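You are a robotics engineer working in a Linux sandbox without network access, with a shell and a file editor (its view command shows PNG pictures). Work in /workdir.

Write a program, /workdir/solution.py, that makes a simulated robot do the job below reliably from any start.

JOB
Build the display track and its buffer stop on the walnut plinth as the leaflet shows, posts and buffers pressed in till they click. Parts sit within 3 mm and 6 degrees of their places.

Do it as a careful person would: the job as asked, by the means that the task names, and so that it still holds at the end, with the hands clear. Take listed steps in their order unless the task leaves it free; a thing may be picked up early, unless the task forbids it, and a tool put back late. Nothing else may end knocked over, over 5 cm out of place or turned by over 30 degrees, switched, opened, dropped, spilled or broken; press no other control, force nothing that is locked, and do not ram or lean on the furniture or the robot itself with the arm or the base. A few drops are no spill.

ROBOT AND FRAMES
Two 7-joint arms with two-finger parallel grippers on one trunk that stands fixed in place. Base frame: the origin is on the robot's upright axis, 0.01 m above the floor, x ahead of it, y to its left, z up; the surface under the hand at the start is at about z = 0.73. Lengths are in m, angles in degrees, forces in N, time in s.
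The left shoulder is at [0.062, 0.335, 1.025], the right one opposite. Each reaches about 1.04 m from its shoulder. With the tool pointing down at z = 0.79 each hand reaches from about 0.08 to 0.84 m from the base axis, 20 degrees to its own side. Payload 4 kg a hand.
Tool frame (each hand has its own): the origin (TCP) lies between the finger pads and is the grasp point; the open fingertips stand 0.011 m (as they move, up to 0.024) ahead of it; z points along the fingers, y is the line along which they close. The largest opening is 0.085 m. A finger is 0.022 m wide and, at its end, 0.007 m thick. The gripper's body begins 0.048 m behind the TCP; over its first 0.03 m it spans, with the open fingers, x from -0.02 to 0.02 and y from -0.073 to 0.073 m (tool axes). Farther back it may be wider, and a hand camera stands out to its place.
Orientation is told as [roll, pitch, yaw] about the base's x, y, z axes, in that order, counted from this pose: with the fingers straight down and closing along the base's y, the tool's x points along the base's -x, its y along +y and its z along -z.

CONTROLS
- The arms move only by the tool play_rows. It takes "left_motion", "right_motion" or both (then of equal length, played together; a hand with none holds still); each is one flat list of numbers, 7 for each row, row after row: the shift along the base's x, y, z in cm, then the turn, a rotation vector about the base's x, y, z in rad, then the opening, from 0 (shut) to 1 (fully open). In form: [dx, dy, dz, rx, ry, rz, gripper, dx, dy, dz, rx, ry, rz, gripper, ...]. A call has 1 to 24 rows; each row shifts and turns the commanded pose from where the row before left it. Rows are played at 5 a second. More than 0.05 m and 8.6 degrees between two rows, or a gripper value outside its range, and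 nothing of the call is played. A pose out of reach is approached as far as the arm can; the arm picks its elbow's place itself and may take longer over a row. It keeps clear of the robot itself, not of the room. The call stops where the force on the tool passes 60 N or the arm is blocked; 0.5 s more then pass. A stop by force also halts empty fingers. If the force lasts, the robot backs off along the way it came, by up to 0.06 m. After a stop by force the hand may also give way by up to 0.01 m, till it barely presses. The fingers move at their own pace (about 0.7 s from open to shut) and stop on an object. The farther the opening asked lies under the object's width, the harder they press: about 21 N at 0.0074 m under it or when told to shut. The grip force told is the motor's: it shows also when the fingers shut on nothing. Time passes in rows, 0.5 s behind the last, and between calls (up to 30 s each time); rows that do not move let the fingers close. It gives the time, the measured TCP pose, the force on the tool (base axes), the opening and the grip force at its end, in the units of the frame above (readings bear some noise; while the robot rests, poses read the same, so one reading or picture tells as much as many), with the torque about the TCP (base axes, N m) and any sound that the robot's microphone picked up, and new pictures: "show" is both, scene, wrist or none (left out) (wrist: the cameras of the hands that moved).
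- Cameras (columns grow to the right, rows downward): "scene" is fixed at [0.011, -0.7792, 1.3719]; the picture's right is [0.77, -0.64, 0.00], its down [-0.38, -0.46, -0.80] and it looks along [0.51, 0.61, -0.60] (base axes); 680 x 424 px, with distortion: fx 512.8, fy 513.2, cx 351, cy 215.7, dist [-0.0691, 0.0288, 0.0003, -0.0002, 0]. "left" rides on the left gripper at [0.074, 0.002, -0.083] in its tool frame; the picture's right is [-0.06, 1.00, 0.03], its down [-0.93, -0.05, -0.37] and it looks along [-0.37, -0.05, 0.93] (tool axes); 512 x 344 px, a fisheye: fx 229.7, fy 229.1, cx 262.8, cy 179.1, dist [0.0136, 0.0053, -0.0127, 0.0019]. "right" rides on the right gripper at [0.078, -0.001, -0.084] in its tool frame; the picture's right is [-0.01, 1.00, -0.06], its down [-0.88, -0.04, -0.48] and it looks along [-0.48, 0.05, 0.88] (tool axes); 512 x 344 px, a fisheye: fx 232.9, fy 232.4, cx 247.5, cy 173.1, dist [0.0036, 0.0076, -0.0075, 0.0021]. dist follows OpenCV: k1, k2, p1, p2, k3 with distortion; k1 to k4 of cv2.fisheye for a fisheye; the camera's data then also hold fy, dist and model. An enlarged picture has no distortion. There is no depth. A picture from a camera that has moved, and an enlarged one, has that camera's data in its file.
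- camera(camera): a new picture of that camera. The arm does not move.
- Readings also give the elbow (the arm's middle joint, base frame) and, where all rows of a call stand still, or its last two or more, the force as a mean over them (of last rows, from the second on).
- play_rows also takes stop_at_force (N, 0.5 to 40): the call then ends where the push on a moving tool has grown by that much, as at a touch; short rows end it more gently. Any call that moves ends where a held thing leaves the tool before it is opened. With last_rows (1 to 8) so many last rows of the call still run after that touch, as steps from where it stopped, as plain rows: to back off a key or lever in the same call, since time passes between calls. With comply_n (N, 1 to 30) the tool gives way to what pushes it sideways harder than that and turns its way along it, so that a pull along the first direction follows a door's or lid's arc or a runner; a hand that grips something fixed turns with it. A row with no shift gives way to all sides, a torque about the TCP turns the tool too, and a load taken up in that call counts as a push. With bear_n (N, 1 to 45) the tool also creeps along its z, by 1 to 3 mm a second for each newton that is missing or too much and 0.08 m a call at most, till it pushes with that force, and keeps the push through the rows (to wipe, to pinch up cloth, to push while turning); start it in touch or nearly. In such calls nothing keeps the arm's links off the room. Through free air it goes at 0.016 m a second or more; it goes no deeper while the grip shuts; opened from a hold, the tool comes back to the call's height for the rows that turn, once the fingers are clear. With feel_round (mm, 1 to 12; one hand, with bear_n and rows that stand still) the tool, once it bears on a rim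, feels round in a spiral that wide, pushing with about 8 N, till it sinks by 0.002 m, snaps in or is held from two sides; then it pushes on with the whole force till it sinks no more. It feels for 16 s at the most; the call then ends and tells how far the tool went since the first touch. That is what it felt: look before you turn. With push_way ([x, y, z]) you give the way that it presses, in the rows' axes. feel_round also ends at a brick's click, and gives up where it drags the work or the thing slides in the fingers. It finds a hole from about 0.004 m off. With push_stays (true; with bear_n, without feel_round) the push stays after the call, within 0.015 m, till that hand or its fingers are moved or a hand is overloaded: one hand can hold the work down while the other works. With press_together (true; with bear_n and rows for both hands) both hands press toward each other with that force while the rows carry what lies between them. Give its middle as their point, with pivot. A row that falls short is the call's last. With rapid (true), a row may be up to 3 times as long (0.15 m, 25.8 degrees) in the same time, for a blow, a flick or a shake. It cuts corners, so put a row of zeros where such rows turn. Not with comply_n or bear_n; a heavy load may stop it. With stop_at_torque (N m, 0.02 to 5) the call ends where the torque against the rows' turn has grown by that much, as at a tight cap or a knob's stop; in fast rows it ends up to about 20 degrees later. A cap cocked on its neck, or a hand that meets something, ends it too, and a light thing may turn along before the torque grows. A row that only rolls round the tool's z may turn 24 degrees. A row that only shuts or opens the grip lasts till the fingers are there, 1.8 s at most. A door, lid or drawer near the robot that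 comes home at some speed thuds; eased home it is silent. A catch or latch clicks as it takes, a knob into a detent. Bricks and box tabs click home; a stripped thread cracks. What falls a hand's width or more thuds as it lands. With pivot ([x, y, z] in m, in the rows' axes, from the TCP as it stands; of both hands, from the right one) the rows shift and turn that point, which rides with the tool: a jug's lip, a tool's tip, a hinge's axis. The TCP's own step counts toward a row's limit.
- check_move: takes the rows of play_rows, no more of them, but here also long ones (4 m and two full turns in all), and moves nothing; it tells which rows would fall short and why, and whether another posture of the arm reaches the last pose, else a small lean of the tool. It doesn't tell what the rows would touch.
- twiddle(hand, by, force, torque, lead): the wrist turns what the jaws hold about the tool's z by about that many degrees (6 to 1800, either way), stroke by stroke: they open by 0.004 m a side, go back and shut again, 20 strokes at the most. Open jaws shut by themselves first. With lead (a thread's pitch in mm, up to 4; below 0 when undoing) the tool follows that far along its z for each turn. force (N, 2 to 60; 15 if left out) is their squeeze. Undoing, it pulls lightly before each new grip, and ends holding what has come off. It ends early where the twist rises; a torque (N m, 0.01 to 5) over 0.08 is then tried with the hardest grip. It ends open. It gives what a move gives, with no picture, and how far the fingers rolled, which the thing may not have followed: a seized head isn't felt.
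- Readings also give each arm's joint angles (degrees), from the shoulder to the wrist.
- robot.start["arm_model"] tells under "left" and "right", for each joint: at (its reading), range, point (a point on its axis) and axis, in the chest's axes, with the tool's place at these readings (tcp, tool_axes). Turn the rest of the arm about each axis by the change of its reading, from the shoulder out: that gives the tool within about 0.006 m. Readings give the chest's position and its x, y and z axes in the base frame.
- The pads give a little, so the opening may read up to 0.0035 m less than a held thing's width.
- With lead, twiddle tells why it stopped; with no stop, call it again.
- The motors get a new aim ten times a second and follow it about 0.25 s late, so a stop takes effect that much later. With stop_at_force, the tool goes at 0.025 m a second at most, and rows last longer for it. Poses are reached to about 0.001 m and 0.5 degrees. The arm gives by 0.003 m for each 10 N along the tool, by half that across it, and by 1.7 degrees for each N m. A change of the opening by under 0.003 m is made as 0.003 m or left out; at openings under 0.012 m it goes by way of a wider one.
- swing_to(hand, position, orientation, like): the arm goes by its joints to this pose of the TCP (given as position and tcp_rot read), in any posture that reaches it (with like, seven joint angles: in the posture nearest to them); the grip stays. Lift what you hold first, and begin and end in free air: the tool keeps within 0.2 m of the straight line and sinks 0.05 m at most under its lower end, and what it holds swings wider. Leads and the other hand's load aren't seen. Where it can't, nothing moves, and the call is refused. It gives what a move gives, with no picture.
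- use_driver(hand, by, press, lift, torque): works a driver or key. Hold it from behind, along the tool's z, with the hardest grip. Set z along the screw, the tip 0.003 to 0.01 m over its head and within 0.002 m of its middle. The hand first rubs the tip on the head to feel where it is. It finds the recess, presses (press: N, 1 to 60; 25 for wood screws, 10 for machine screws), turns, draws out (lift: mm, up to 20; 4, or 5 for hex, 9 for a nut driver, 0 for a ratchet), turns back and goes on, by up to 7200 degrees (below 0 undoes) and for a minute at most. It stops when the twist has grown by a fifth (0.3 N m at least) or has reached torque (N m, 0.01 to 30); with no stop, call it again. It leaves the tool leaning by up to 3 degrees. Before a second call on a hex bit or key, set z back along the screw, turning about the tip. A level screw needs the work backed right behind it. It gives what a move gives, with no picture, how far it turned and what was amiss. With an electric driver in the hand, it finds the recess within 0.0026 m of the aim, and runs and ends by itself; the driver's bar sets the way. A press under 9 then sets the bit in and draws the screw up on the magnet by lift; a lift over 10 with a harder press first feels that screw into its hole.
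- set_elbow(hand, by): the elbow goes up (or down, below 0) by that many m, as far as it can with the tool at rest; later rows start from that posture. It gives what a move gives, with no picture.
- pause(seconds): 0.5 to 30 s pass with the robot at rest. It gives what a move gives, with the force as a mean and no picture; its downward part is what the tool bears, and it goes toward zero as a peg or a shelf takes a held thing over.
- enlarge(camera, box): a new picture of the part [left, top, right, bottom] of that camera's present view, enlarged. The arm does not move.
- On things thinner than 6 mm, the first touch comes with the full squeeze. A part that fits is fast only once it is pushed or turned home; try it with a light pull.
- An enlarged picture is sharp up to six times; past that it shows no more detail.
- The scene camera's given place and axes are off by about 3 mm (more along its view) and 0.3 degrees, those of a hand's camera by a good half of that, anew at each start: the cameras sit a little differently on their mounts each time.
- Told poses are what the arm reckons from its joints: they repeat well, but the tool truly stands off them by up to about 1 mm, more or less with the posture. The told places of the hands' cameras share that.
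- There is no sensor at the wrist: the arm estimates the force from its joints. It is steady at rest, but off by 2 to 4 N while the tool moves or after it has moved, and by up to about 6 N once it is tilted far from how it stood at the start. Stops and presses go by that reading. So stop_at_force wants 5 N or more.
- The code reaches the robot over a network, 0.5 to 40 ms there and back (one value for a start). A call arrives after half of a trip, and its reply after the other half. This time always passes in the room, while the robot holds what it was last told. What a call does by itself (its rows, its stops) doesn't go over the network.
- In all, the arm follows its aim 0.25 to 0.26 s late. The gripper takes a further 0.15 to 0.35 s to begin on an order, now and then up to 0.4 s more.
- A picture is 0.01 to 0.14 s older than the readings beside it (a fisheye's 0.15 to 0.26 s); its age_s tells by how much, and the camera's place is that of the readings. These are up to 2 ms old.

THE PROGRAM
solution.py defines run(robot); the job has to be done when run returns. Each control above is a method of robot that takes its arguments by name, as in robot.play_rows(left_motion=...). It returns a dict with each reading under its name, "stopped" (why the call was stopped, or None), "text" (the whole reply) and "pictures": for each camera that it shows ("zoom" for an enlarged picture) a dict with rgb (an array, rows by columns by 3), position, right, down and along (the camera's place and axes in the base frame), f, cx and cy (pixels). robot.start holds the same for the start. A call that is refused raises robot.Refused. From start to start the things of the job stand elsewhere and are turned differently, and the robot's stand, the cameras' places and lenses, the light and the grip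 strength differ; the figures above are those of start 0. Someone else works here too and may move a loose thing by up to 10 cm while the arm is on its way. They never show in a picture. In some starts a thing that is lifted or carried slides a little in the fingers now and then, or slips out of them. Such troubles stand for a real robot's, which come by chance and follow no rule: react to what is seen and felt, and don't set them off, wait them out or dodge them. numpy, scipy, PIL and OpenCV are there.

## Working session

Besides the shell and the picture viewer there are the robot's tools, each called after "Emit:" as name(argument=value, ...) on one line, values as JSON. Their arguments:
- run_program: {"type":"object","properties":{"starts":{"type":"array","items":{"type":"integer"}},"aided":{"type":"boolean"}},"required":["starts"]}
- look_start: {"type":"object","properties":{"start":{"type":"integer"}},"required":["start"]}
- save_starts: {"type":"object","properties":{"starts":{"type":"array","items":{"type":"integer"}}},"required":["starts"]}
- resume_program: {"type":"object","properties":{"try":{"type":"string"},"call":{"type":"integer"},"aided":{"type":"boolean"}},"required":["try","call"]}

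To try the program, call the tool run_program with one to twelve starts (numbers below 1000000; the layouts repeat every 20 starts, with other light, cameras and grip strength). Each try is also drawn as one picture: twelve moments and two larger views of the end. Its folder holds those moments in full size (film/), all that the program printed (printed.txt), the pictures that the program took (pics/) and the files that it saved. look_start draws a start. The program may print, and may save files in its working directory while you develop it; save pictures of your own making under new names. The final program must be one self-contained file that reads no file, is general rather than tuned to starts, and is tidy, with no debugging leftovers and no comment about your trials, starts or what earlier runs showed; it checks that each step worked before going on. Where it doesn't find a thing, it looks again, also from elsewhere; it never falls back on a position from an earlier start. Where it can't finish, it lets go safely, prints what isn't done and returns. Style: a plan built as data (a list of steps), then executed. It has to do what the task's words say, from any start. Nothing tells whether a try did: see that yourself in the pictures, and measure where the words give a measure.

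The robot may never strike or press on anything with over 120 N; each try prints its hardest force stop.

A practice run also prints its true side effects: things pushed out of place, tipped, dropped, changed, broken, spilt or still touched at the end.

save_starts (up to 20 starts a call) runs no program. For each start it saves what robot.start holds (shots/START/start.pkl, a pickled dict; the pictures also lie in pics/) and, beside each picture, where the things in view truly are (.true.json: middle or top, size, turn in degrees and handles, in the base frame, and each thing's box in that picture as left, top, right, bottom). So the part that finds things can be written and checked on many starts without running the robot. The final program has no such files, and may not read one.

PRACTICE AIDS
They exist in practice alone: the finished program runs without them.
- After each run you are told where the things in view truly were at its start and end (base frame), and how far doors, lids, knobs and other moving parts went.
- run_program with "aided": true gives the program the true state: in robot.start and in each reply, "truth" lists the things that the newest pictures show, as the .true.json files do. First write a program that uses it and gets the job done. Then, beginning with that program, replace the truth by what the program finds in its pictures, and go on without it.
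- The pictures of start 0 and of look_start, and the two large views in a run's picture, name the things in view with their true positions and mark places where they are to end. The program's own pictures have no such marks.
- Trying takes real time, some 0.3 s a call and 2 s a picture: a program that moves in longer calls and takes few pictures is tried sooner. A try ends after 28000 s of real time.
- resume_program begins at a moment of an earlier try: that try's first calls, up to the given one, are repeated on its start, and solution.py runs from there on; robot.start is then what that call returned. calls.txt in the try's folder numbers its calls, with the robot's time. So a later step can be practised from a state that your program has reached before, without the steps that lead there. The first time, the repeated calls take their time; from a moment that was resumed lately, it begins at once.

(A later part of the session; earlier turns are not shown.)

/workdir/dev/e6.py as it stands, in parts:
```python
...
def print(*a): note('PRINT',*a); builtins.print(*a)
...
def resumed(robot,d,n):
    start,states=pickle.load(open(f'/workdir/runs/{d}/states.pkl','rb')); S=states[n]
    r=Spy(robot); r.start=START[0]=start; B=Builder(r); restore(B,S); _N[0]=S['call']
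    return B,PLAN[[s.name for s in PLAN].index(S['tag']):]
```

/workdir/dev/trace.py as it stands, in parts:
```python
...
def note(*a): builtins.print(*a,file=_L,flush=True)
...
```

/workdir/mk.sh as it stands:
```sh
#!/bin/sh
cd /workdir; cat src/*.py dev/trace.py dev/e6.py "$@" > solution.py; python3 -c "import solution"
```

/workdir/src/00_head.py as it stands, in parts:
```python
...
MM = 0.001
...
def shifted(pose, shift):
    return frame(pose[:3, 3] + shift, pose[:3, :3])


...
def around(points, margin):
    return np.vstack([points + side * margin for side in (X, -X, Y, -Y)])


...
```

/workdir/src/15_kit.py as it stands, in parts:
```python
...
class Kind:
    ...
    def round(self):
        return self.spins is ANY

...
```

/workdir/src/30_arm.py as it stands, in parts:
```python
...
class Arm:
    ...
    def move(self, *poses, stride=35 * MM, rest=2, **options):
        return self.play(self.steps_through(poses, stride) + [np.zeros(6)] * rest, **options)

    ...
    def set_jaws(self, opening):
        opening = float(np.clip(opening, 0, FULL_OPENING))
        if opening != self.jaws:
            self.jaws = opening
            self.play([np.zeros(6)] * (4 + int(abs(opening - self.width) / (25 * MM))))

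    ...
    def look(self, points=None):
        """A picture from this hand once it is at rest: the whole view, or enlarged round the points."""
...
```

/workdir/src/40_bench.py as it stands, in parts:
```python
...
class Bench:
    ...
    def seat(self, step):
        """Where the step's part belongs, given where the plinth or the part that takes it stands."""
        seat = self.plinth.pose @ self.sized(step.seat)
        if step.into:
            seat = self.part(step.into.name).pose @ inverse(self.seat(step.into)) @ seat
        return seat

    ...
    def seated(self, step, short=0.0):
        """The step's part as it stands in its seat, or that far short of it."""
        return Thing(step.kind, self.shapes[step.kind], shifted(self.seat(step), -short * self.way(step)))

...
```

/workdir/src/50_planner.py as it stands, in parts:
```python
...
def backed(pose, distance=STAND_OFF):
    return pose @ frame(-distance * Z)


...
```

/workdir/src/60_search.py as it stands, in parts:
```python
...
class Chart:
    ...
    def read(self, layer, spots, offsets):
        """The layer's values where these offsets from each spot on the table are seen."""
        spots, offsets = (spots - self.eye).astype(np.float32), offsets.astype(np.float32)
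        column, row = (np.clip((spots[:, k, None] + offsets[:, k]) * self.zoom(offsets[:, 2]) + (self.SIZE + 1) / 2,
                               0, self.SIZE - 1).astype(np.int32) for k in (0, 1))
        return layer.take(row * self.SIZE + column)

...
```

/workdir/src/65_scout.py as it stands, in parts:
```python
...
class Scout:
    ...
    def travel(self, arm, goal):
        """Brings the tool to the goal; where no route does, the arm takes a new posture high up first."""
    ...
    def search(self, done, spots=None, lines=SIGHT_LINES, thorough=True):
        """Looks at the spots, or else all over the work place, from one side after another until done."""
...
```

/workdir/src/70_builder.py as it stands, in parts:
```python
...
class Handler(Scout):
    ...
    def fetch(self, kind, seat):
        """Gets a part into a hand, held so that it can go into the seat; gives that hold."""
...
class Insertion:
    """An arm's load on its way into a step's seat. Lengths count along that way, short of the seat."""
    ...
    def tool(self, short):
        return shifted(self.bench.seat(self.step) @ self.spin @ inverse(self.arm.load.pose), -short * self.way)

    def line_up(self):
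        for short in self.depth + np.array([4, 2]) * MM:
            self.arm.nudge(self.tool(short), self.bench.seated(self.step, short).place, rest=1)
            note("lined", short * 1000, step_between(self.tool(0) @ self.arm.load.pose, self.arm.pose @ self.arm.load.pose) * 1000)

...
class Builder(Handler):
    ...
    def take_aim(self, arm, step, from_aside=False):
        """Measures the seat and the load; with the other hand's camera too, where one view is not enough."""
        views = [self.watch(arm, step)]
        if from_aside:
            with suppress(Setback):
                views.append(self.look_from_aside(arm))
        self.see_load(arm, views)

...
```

View /tmp/m.png

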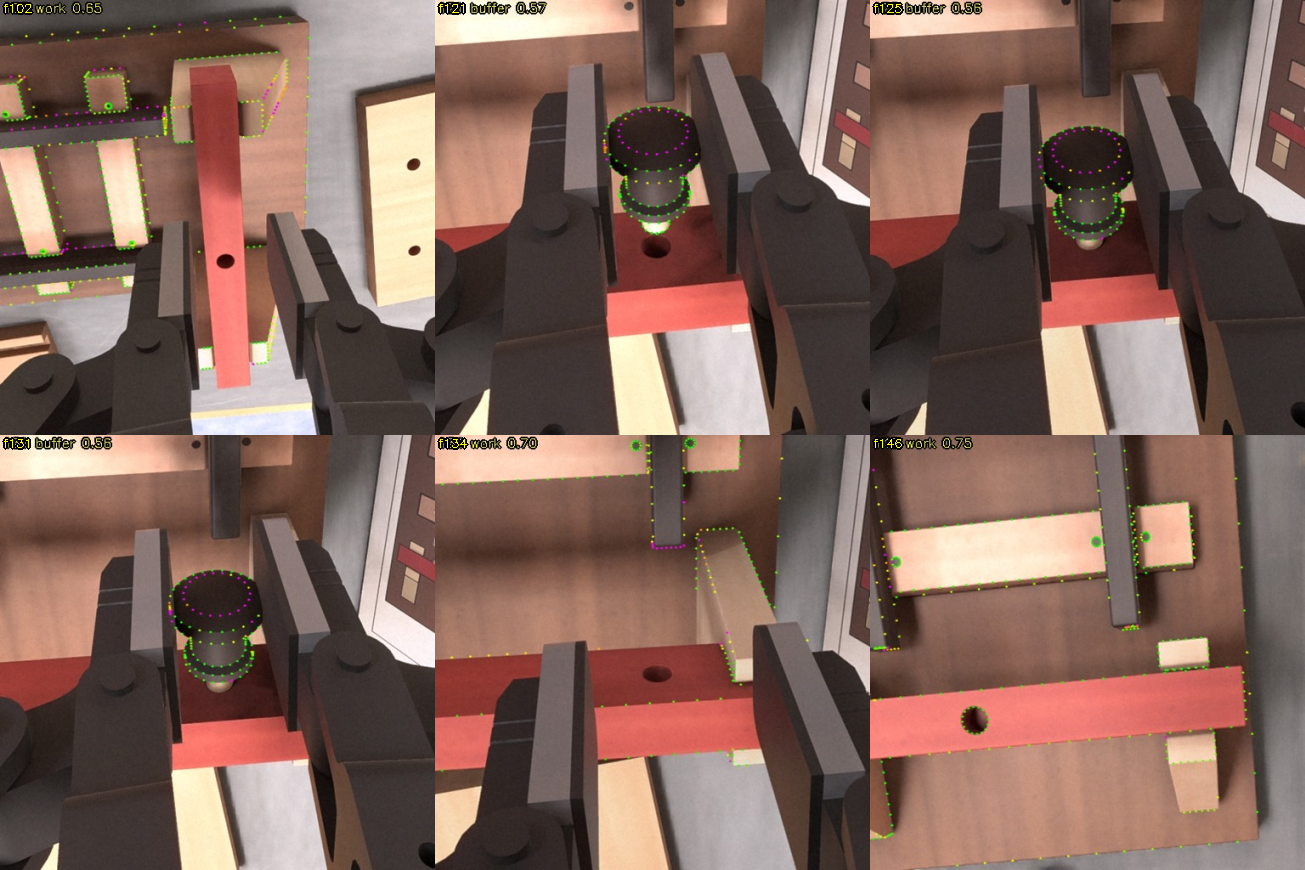

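```bash
cd /workdir && for s in 109 110 111 112 113 114; do python3 - $s <<'E'
import re,sys
L=open(f'/workdir/runs/023_start{sys.argv[1]}/trace.txt').read()
p=L[L.index('STEP post 1'):L.index('STEP post 2')].split('\n')
o=[re.findall(r'missing ([-\d.]+)',l)[0][:4] for l in p if l.startswith('missing')]
for a,b in zip(p,p[1:]):
    if b.startswith('bear'): o.append('%s:%.0f%s'%(b.split(']')[0].split()[-1].strip('-'),float(re.search(r'F\[(.*?)\]',a)[1].split()[2]),'*'*('snap' in a)))
print(sys.argv[1],*o)
p=L[L.index('STEP buffer 1'):].split('STEP lantern')[0].split('\n')
print('   ',*[('m'+l.split()[1][:4]) if l.startswith('missing') else '|' if l.startswith('STEP') else 's'+l.split()[-3] for l in p if l.startswith(('missing','STEP','seen buffer'))][:22])
E
done
cat > /tmp/x.py <<'E'
def run(robot):
    B,steps=resumed(robot,'023_start109',14); step=steps[0]; b=B.bench
    hold=B.fetch(step.kind,b.seat(step)); arm=hold.arm; I=Insertion(b,step,hold)
    B.travel(arm, shifted(I.tool(I.depth + 7 * MM), 18 * MM * Z)); B.take_aim(arm,step)
    arm.move(I.tool(I.depth + 7 * MM), stride=10 * MM); B.take_aim(arm,step); I.line_up()
    ims=[]
    def snap(t):
        v=arm.look(around(b.seated(step,6*MM).corners,6*MM)); im=cv2.resize(v.picture['rgb'][:,:,::-1],(300,300)); cv2.putText(im,t,(3,14),0,.5,(0,255,255),1); ims.append(im)
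    for k in range(9):
        arm.move(shifted(arm.aim,MM*I.way),rest=2); note('X',round(I.short*1000,1),arm.force)
    B.take_aim(arm,step); note('X',round(I.short*1000,1)); snap('in')
    for k in range(3):
        arm.move(shifted(arm.aim,-MM*I.way),rest=2); note('X back',round(I.short*1000,1),arm.force)
    snap('eased'); w=arm.width; arm.load=None
    for d in (-1.5,1.6,7):
        arm.set_jaws(w+d*MM); snap(f'open {d}'); note('X open',arm.width,arm.force)
    arm.move(backed(arm.aim,20*MM),stride=5*MM); snap('up')
    cv2.imwrite('x.png',np.vstack([np.hstack(ims[:3]),np.hstack(ims[3:])]))
E
./mk.sh /tmp/x.py
```

```text
109 8.74 0.2:4 0.3:7 1.6:9 1.9:12 2.:13 2.2:16 3.6:18 3.7:22 4.1:24 4.5:26 4.9:30 9.2:24*
    | m6.46 m6.73 m2.84 m6.43 s9.8 s10.9 s10.7 | m6.44 m6.92 m2.63 m6.57 s0.0 s1.0 s7.0 | m6.16 m6.82 m3.62 m6.39 s1.9
110 7.96 0.3:3 0.9:5 1.1:7 1.6:9 2.8:10 3.1:12 3.6:15 7.8:12*
    | m5.26 m5.27 s7.3 | | | | | |
111 6.58 0.:4 0.:7 0.1:11 0.4:14 1.2:17 1.5:19 1.5:23 2.:25 5.9:23*
    | m5.13 m7.28 m2.61 m6.42 s6.4 | m3.97 m5.88 s6.1
112 8.56 0.4:3 0.8:6 1.3:9 1.6:12 1.9:15 2.9:18 3.:19 3.4:22 3.8:25 4.1:28 8.3:26*
    | m5.37 m6.06 m2.24 m6.23 s6.2 | | | | | |
113 5.59 0.:1 0.:5 0.:9 0.8:12 1.3:14 3.2:14 4.9:14*
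    | m2.71 m7.10 m4.10 m6.89 s7.6 | m3.51 m8.24 m4.14 m8.29 s8.4
114 7.97 0.:2 0.2:7 1.2:10 1.6:14 2.:16 2.1:19 3.3:21 5.2:20 7.:22*
    | m4.88 m5.33 s5.6 | m4.45 m6.70 m2.65 m6.23 s6.9
```

Emit:
resume_program(try="023_start109", call=392)

```text
start 109: the program ran to its end; ended at 601 s after 38 calls; force stops 0; side effects: the hand isn't clear of tk post1; picture: runs/024_start109/film.png
truly, at the start (base frame, m): walnut track plinth middle [0.54, -0.111, 0.749], turned -89.0 degrees; oak sleeper middle [0.463, 0.128, 0.747], turned -77.0 degrees; oak sleeper middle [0.49, 0.373, 0.747], turned 127.0 degrees; oak sleeper middle [0.415, 0.233, 0.747], turned -13.0 degrees; oak sleeper middle [0.415, -0.437, 0.747], turned 22.0 degrees; oak sleeper middle [0.651, 0.189, 0.747], turned -130.0 degrees; oak sleeper middle [0.62, 0.328, 0.747], turned -12.0 degrees; black rail middle [0.383, -0.072, 0.754], turned -84.0 degrees; black rail middle [0.422, -0.068, 0.754], turned -84.0 degrees; red stop beam middle [0.522, 0.203, 0.746], turned -179.0 degrees; brass stop lantern middle [0.413, -0.296, 0.758], turned 115.0 degrees; buffer stop post middle [0.485, -0.365, 0.784], turned 99.0 degrees; buffer stop post middle [0.541, -0.355, 0.784], turned 99.0 degrees; black buffer middle [0.599, -0.497, 0.747], turned 166.0 degrees; black buffer middle [0.376, -0.306, 0.747], turned 86.0 degrees; grooved rail holder middle [0.402, -0.07, 0.745], turned -84.0 degrees
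truly, at the end (base frame, m): walnut track plinth middle [0.54, -0.114, 0.749], turned -89.0 degrees; oak sleeper middle [0.54, -0.105, 0.762], turned -89.0 degrees; oak sleeper middle [0.537, 0.028, 0.762], turned -89.0 degrees; oak sleeper middle [0.539, -0.061, 0.762], turned 91.0 degrees; oak sleeper middle [0.538, -0.016, 0.762], turned 91.0 degrees; oak sleeper middle [0.542, -0.194, 0.762], turned 91.0 degrees; oak sleeper middle [0.541, -0.15, 0.762], turned 91.0 degrees; black rail middle [0.576, -0.084, 0.774], turned -89.0 degrees; black rail middle [0.504, -0.086, 0.774], turned -89.0 degrees; red stop beam middle [0.544, -0.239, 0.819], turned -179.0 degrees; brass stop lantern middle [0.413, -0.296, 0.758], turned 115.0 degrees; buffer stop post middle [0.596, -0.248, 0.788], turned -89.0 degrees; buffer stop post middle [0.491, -0.25, 0.788], turned -89.0 degrees; black buffer middle [0.506, -0.243, 0.768], turned -156.0 degrees; black buffer middle [0.376, -0.306, 0.747], turned 86.0 degrees; display track leaflet middle [0.731, -0.089, 0.869], turned -90.0 degrees
```

```bash
cd /workdir && grep ^X runs/024_start109/trace.txt; cp runs/024_start109/x.png /tmp/m.png
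```

```text
X 10.0 [ 1.2  0.7 -0.5]
X 8.8 [ 1.   1.  -0.5]
X 8.3 [ 1.2  1.9 -0.5]
X 7.9 [ 0.7  3.2 -0.1]
X 7.6 [ 1.5  4.4 -0.5]
X 7.3 [ 0.5  4.6 -0.3]
X 6.5 [ 0.5  4.8 -0.6]
X 5.6 [ 0.7  4.9 -0.6]
X 4.9 [ 0.7  5.4 -0.6]
X 6.4
X back 6.4 [1.  4.8 0.3]
X back 6.4 [ 1.6  3.2 -0.9]
X back 6.5 [ 1.   1.7 -0.5]
X open 0.0185 [ 1.2  1.  -0.5]
X open 0.0213 [ 1.2  0.9 -0.6]
X open 0.0265 [ 1.1  1.1 -0.6]
```

View /tmp/m.png

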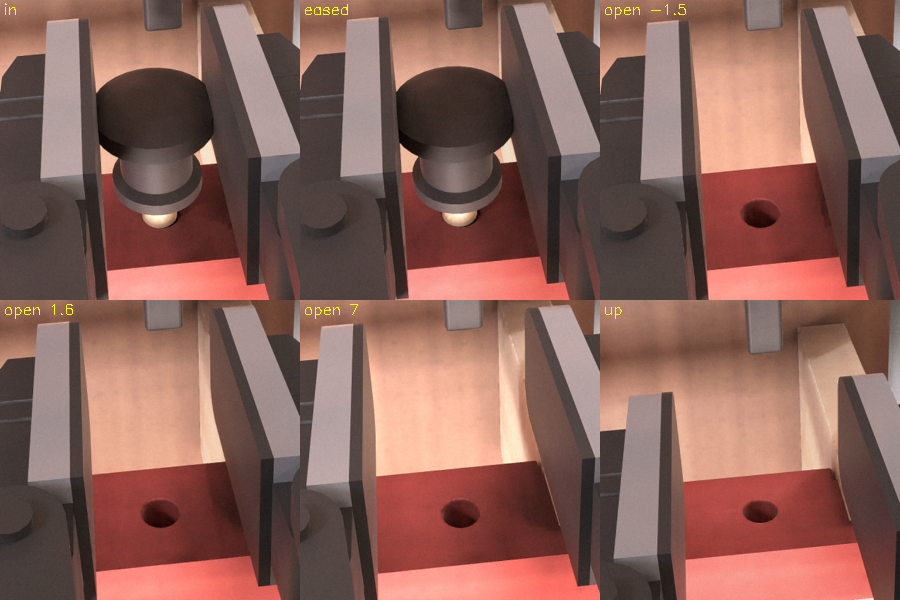

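```bash
cd /workdir && wc -l src/* && cat src/70_builder.py
```

```text
   109 src/00_head.py
   255 src/10_shapes.py
   124 src/15_kit.py
   277 src/20_vision.py
   220 src/30_arm.py
   150 src/40_bench.py
   298 src/50_planner.py
   257 src/60_search.py
   212 src/65_scout.py
   444 src/70_builder.py
  2346 total
# --------------------------------------------------------------------------
# Handling parts
# --------------------------------------------------------------------------

def refit(thing, views, doubts, others=(), axes=np.eye(3)):
    """The thing, expected about there, fitted with ever wider doubts until it sits well on its edges; or None."""
    best, bar = None, FAIR_FIT
    for doubt in doubts:
        seen, score = fit(thing, views, doubt, others, axes)
        if score > bar:
            best, bar = seen, score
        if bar > CLEAR_FIT:
            break
        bar += 0.05
    return best


class Handler(Scout):
    """Picks parts up, passes them from hand to hand and sets them down."""

    def close_on(self, arm, tool, width):
        """Reaches to the pose from its stand-off and shuts the jaws on something of that width."""
        opening = arm.jaws
        arm.move(backed(tool, 30 * MM), rest=1)
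        arm.nudge(tool, stop_at_force=8, rest=0)
        if apart(arm.pose, tool)[0] < 3 * MM:
            arm.set_jaws(0)
            if abs(arm.width - width) < 3.5 * MM:
                return
        arm.snags.append(tool)
        self.let_go(arm, opening)
        raise Setback("the fingers did not get hold of the part")

    def let_go(self, arm, opening):
        arm.load = arm.dropped = None
        arm.set_jaws(opening)
        arm.move(backed(arm.aim), stride=12 * MM)

    def pick(self, part, hold):
        """Lifts the part; tells whether it did, or only found it shifted."""
        arm = hold.arm
        self.park(self.other(arm))
        arm.set_jaws(hold.opening)
        self.travel(arm, backed(hold.tool(part.pose)))
        view = arm.look(around(part.corners, 8 * MM))
        seen = refit(part, [view], [spread(np.array([2, 2, 1]), 1.5), spread(5, 6)], self.bench.things(but=part))
        if seen is None:
            self.bench.lose(part)
            return False
        shift, degrees = apart(part.pose, seen.pose)
        part.pose = seen.pose
        if shift > 4 * MM or degrees > 6:
            return False
        self.close_on(arm, hold.tool(part.pose), hold.grasp.width)
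        self.bench.loose.remove(part)
        arm.load = part.at(inverse(arm.pose) @ part.pose @ hold.spin)
        arm.move(shifted(arm.aim, 12 * MM * Z), shifted(arm.aim, STAND_OFF * Z), stride=10 * MM, rest=0)
        return True

    def see_load(self, arm, views=()):
        """Measures how the load sits between the pads."""
        views = views or [arm.look(around(arm.carried(arm.pose)[0].corners, 8 * MM))]
        pose, doubt = arm.pose, spread if KINDS[arm.load.kind].round else sliding
        part = refit(arm.carried(pose)[0], views, [doubt(1, 2), doubt(4, 5), doubt(6, 15)],
                     self.bench.things(), pose[:3, [2, 0, 1]])
        if part is None:
            arm.play([np.zeros(6)])
            raise Setback(f"the {arm.load.kind} sits askew in the fingers")
        arm.load = part.at(inverse(pose) @ part.pose)

    def hand_over(self, transfer):
        giver, taker, grasp = transfer.pick.arm, transfer.put.arm, transfer.put.grasp
        taker.set_jaws(grasp.width + 16 * MM)
        self.travel(giver, transfer.meeting @ inverse(giver.load.pose))
        self.travel(taker, backed(transfer.meeting @ grasp.tool))
        self.see_load(giver)
        part = giver.carried(giver.pose)[0]
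        part = refit(part, [taker.look(part.corners)], [spread(1.5, 1.5)], giver.body(giver.pose, giver.width)) or part
        self.close_on(taker, part.pose @ grasp.tool, grasp.width)
        taker.load = part.at(inverse(taker.pose) @ part.pose)
        self.let_go(giver, giver.width + 12 * MM)
        self.park(giver)

    def set_down(self, arm, pose):
        """Lowers the load to about that pose, until it touches the table, and lets go."""
        tool = pose @ inverse(arm.load.pose)
        self.travel(arm, shifted(tool, STAND_OFF * Z))
        arm.nudge(shifted(tool, -10 * MM * Z), stride=3 * MM, stop_at_force=6, rest=0)
        self.bench.lose(arm.carried(arm.pose)[0])
        self.let_go(arm, arm.width + 14 * MM)

    def unload(self, arm):
        """Sets the load down at a free spot, whichever way up it is held."""
        part, room, options = arm.carried(arm.pose)[0], self.bench.room(), []
        for (rank, spot), yaw in itertools.product(enumerate(self.bench.free_spots(part)), range(-150, 181, 30)):
            shift = spot - np.r_[part.middle[:2], part.corners[:, 2].min()]
            tool = shifted(turned(arm.pose, Z, yaw, part.middle), shift)
            if room.gap(arm, shifted(tool, 8 * MM * Z), arm.width + 14 * MM, arm.load) > 2 * MM:
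                options.append((20 * rank + 0.1 * abs(yaw) + strain(arm, [tool, backed(tool)]), tool @ arm.load.pose))
        self.park(self.other(arm))
        self.set_down(arm, *cheapest(options, f"there is no room for the {part.kind}"))

    def poke(self, point):
        """Touches a point from above with the shut fingertips of one of the arms; gives that arm."""
        arm, tool = plan_poke(self.arms, self.bench.room(), point)
        self.park(self.other(arm))
        arm.set_jaws(0)
        self.travel(arm, shifted(tool, 25 * MM * Z))
        arm.nudge(shifted(tool, 15 * MM * Z), rest=1)
        arm.move(shifted(arm.aim, -30 * MM * Z), stride=2 * MM, stop_at_force=6, rest=0)
        if abs(step_between(tool, arm.pose)[2]) > 5 * MM:
            arm.move(shifted(arm.aim, STAND_OFF * Z))
            raise Setback("the fingertips did not meet the part")
        return arm

    def drag(self, part):
        """Slides a part that the jaws cannot get round into the open, with the fingertips on its top."""
        shift = plan_drag(self.bench, part)
        skin = apply(part.pose, part.shape.skin(2 * MM))
        top = skin[np.argmax(skin[:, 2] - 0.5 * np.linalg.norm((skin - part.middle - 4 * MM * unit(shift))[:, :2], axis=1))]
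        try:
            arm = self.poke(top)
        finally:
            self.bench.lose(part)
        arm.move(shifted(arm.aim, -1.5 * MM * Z), shifted(arm.aim, shift - 1.5 * MM * Z), stride=4 * MM, stop_at_force=18)
        arm.move(shifted(arm.aim, STAND_OFF * Z))
        self.bench.lose(part.at(shifted(part.pose, shift)))

    def fetch(self, kind, seat):
        """Gets a part into a hand, held so that it can go into the seat; gives that hold."""
        bench = self.bench
        for _ in range(6):
            parts = self.find_parts(kind)
            strays = [part for part in parts if bench.plinth.distance(part.corners - 15 * MM * Z).min() < 0]
            parts = strays[:1] or parts
            transfer = plan_transfer(bench, self.arms, parts, seat)
            plan_note(transfer, parts, seat)
            if transfer is None:
                self.drag(parts[0])
            elif self.pick(transfer.part, transfer.pick):
                if transfer.meeting is not None:
                    self.hand_over(transfer)
                if transfer.stopover is None:
                    return transfer.put
                self.see_load(transfer.put.arm)
                self.set_down(transfer.put.arm, transfer.stopover @ transfer.put.spin)
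        raise Setback(f"no {kind} could be taken the right way")

    def free_hands(self):
        """Brings both hands up and empties them."""
        for arm in self.arms:
            with suppress(Setback):
                arm.play([np.zeros(6)])
            if arm.dropped:
                self.bench.lose(arm.dropped)
                arm.dropped = None
                arm.set_jaws(arm.width + 12 * MM)
            if self.room_for(arm).gap(arm, arm.pose, arm.width, arm.load) < 15 * MM:
                arm.move(shifted(arm.aim, STAND_OFF * Z), stride=10 * MM)
        for arm in self.arms:
            if arm.load:
                self.unload(arm)


# --------------------------------------------------------------------------
# Building
# --------------------------------------------------------------------------

TRIES = 6
TOLERANCE = 2.3 * MM
WIGGLES = (0, 1.3 * MM, 2.4 * MM)
FIRM = 40


class Insertion:
    """An arm's load on its way into a step's seat. Lengths count along that way, short of the seat."""

    def __init__(self, bench, step, hold):
        self.bench, self.step, self.arm, self.spin = bench, step, hold.arm, hold.spin
        self.depth = step.depth * MM * bench.scale

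    @property
    def way(self):
        return self.bench.way(self.step)

    @property
    def short(self):
        return step_between(self.arm.pose, self.tool(0))[:3] @ self.way

    def tool(self, short):
        return shifted(self.bench.seat(self.step) @ self.spin @ inverse(self.arm.load.pose), -short * self.way)

    def line_up(self):
        for short in self.depth + np.array([4, 2]) * MM:
            self.arm.nudge(self.tool(short), self.bench.seated(self.step, short).place, rest=1)
            note("lined", short * 1000, step_between(self.tool(0) @ self.arm.load.pose, self.arm.pose @ self.arm.load.pose) * 1000)

    def go_to(self, short, stride, **options):
        self.arm.move(shifted(self.arm.aim, (self.short - short) * self.way), stride=stride, rest=0, **options)
        note("missing", self.short * 1000)

    def wiggle(self, radius, lean):
        """Leans that far along the way and spirals across it, so that the load finds its seat.

        A part that is half in already is only moved from side to side.
        """
        way, sideways, roundness = self.way, self.bench.plinth.pose[:3, 1], self.short > self.depth / 2
        base, centre = shifted(self.arm.aim, lean * way), self.arm.carried(self.arm.pose)[0].place
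        poses = []
        for share in np.linspace(0, 1, 23):
            offset = np.cos(17 * share) * sideways + roundness * np.sin(17 * share) * np.cross(way, sideways)
            twist = 0.4 * roundness * radius / MM * np.sin(10 * share)
            poses.append(shifted(turned(base, way, twist, centre), radius * np.sqrt(share) * offset))
        if radius:
            self.arm.move(*poses, base, rest=0)


class Builder(Handler):
    """Does the leaflet's steps."""

    def clicked(self):
        return any(arm.clicks for arm in self.arms)

    def watch(self, arm, step):
        """Measures the work round the step's seat; gives the picture, which shows the arm's load too."""
        bench = self.bench
        seated = bench.seated(step)
        corners = np.vstack([thing.corners for thing in (seated, *arm.carried(arm.pose))])
        view = arm.look(np.vstack([around(corners, 12 * MM), around(seated.place, (42 if step.into else 65) * MM)]))
        screens = bench.loose + (arm.carried(arm.pose) or [seated, bench.part(step.name)])
        work = refit(bench.work(but=step.name), [view], [sliding(2, 0.7), sliding(6, 2)], screens)
        if work:
            bench.plinth.pose = work.pose
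        host = step.into and refit(bench.part(step.into.name), [view], [spread(0.7, 0.7) if work else spread(2.5, 2)],
                                   screens + bench.parts(but=step.into.name))
        if host:
            bench.mount(step.into.name, host)
        elif not work:
            raise Setback("the plinth is no longer where it was")
        return view

    def take_aim(self, arm, step, from_aside=False):
        """Measures the seat and the load; with the other hand's camera too, where one view is not enough."""
        views = [self.watch(arm, step)]
        if from_aside:
            with suppress(Setback):
                views.append(self.look_from_aside(arm))
        self.see_load(arm, views)

    def lower(self, insertion):
        """Lowers the load into its seat, firmly if it has to click; tells whether it went in."""
        arm, step = insertion.arm, insertion.step
        for radius in WIGGLES:
            insertion.wiggle(radius, 2 * MM)
            insertion.go_to(-4 * MM, 2 * MM, stop_at_force=7)
            if step.clicks and not self.clicked():
                arm.bear_down(FIRM)
                if not self.clicked():
                    self.take_aim(arm, step, from_aside=True)
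            if self.clicked() or insertion.short < (1.5 + step.leeway) * MM:
                return True
        return False

    def slide_in(self, insertion):
        """Sticks a buffer's peg into the beam, far enough to stay by itself; tells whether it went in.

        The plinth is left free to give way, for a firm push would tip the posts.
        """
        for radius, enough in zip(WIGGLES, (2.5 * MM, 0.7 * MM, 0.3 * MM)):
            insertion.wiggle(0.75 * radius, MM)
            insertion.go_to(insertion.short - 3 * MM if radius else 3 * MM, MM, stop_at_force=6)
            self.take_aim(insertion.arm, insertion.step)
            note("missing", insertion.short * 1000)
            if insertion.short < insertion.depth - enough:
                return True
        return False

    def insert(self, step, hold):
        """Brings the load into its seat and lets go. One that slips on its way in may well be in."""
        arm, insertion = hold.arm, Insertion(self.bench, step, hold)
        enter = self.slide_in if step.way is X else self.lower
        self.travel(arm, shifted(insertion.tool(insertion.depth + 7 * MM), 18 * MM * Z))
        self.take_aim(arm, step)
        for hand in self.arms:
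            hand.clicks = 0
        for retry in range(3):
            arm.move(insertion.tool(insertion.depth + 7 * MM), stride=10 * MM)
            self.take_aim(arm, step, from_aside=retry > 0 or step in POSTS)
            insertion.line_up()
            with suppress(Setback):
                if not enter(insertion):
                    insertion.go_to(insertion.depth + 3 * MM, 5 * MM)
                    continue
            self.bench.mount(step.name, self.bench.seated(step))
            return self.let_go(arm, hold.opening)
        raise Setback(f"the {step.kind} does not go into its seat")

    def press(self, post, force=FIRM):
        """Presses a post home with the shut fingertips."""
        top = BEAM_OVER_POST if BEAM.name in self.bench.built else POST_TOP
        arm = self.poke(apply(self.bench.part(post.name).pose, top * self.bench.scale))
        arm.bear_down(force)
        arm.move(shifted(arm.aim, 30 * MM * Z))

    def straddle(self, step, pinch, slack):
        """Brings jaws that are open by that slack round the step's part; gives the arm."""
        bench = self.bench
        hold, = cheapest([(hold.cost + 50 * apart(arm.pose, bench.seat(step))[0], hold) for arm in self.arms for hold in
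                          holds(arm, bench.room(), bench.seat(step), grasps(bench.scale, pinch), (slack,), step.kind, EASY_LEAN).values()],
                         f"no hand can reach the {step.kind}")
        arm = hold.arm
        self.park(self.other(arm))
        arm.set_jaws(hold.opening)
        self.travel(arm, backed(hold.tool(bench.seat(step))))
        self.watch(arm, step)
        tool = shifted(hold.tool(bench.seat(step)), MM * bench.way(step))
        arm.move(backed(tool, 25 * MM), rest=1)
        if not arm.nudge(tool, stop_at_force=8, rest=0):
            self.let_go(arm, hold.opening)
            raise Setback(f"the fingers do not get round the {step.kind}")
        return arm

    def clamp(self, arm):
        opening = arm.jaws
        arm.set_jaws(0)
        self.let_go(arm, opening)

    def squeeze(self, buffer):
        """Presses a buffer home by shutting the jaws on its head and the back of the beam."""
        self.clamp(self.straddle(buffer, BUFFER_ENDWISE, 26))

    def rock(self, post, swing):
        """Rocks a post that far within its play, so that the beam's notches drop over it; leaves it upright."""
        arm = self.straddle(post, POST_BY_ITS_BACK, 10)
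        sway = (5 * MM + swing) * arm.aim[:3, 1]
        if swing:
            arm.move(*(shifted(arm.aim, side * sway) for side in (1, 1, -1, -1, 1, 1, -1, -1, 0)), stride=3 * MM)
        self.clamp(arm)

    def check(self, step):
        """Looks at the step's part, from more sides if in doubt.

        Gives how far it stands short of its seat, and how far its worst corner is out. A part
        that is not in its seat counts as loose again, unless it was heard to click.
        """
        bench, views = self.bench, []
        arm = min(self.arms, key=lambda arm: apart(arm.pose, bench.seat(step))[0])
        near = apart(arm.pose, bench.seat(step))[0] < 0.16 and not step.slides
        for line in [None] * bool(near) + list(SIGHT_LINES[[0, 4]]):
            try:
                if line is not None:
                    arm = self.go_look(bench.seat(step)[:3, 3], 0.85 * line)
                views.append(self.watch(arm, step))
            except Setback:
                continue
            others = [bench.plinth, *bench.loose, *bench.parts(but=step.name)]
            part, score = best_fit(fit(bench.seated(step, short * MM), views, spread(doubt, doubt), others)
                                   for short in (range(0, 9, 2) if step.leeway and not self.clicked() else [0])
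                                   for doubt in ((1, 3) if views[1:] or step.slides or step.leeway else (1,)))
            gaps = bench.seated(step).corners - part.corners
            short = np.mean(gaps @ bench.way(step)) * (step.leeway > 0)
            off = np.linalg.norm(gaps - short * bench.way(step), axis=1).max()
            note("seen", step.name, ps(inverse(bench.seat(step)) @ part.pose), f"short {short * 1000:.1f} off {off * 1000:.1f}")
            if score > FAIR_FIT and off < TOLERANCE + step.leeway * MM:
                slide = apply(inverse(bench.seat(step)), part.place) * X * step.slides
                bench.mount(step.name, part.at(bench.seated(step, short * (not self.clicked())).pose @ frame(slide)))
                if self.clicked():
                    return 0, np.abs(gaps @ bench.plinth.pose[:3, 1]).max()
                return short, np.linalg.norm(gaps, axis=1).max()
        if self.clicked():
            return 0, 0
        if not views:
            raise Setback("the plinth is no longer where it was")
        bench.unmount(step.name, part, score > FAIR_FIT)
        raise Setback(f"the {step.kind} is not in its seat")

    def click_home(self, step):
        """Presses the step's part until it clicks."""
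        for _ in range(2):
            if not self.clicked():
                self.check(step)
                (self.squeeze if step.way is X else self.press)(step)
        short = 0 if self.clicked() else self.check(step)[0]
        if short > (step.depth - 1) * MM * self.bench.scale:
            self.bench.unmount(step.name, self.bench.part(step.name))
        if short > 0.8 * MM:
            raise Setback(f"the {step.kind} has not clicked home")
        self.bench.mount(step.name, self.bench.seated(step))

    def true_up(self, step):
        """Works the posts until the step's part, a post or the beam, stands square in its seat."""
        short, out = self.check(step)
        for post, swing in zip(2 * POSTS if step is BEAM else [step], np.array([1.5, 1.8, 2.1, 2.4]) * MM):
            if out > swing:
                self.rock(post, swing * (step is BEAM and short > MM))
                short, out = self.check(step)
        if out > TOLERANCE and not self.clicked():
            self.bench.unmount(step.name, self.bench.part(step.name))
            raise Setback(f"the {step.kind} does not settle")

    def attempt(self, step):
        if step.name not in self.bench.built:
            self.insert(step, self.fetch(step.kind, self.bench.seat(step)))
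        if step.clicks:
            self.click_home(step)
        if step.strains:
            self.press(step.strains, force=32)
        if step.leeway:
            self.true_up(step.into or step)
        else:
            self.check(step)

    def complete(self, step):
        """Works at a step until it is seen to be done."""
        for retry in range(TRIES):
            try:
                if retry:
                    self.free_hands()
                    self.find_work()
                return self.attempt(step)
            except Setback as setback:
                print(f"{step.name}: {setback}")
        raise Setback(f"{step.name} failed {TRIES} times")

    def retire(self):
        """Lets go of everything safely and takes both hands away from the work."""
        if self.bench:
            with suppress(Setback):
                self.free_hands()
            for arm in self.arms:
                with suppress(Setback):
                    self.park(arm)


def run(robot):
    builder, to_do = Builder(robot), list(PLAN)
    try:
        builder.survey()
        while to_do:
            builder.complete(to_do[0])
            del to_do[0]
    except Setback as setback:
        print(f"Stopped: {setback}. Not done: {', '.join(step.name for step in to_do)}.")
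    builder.retire()
```

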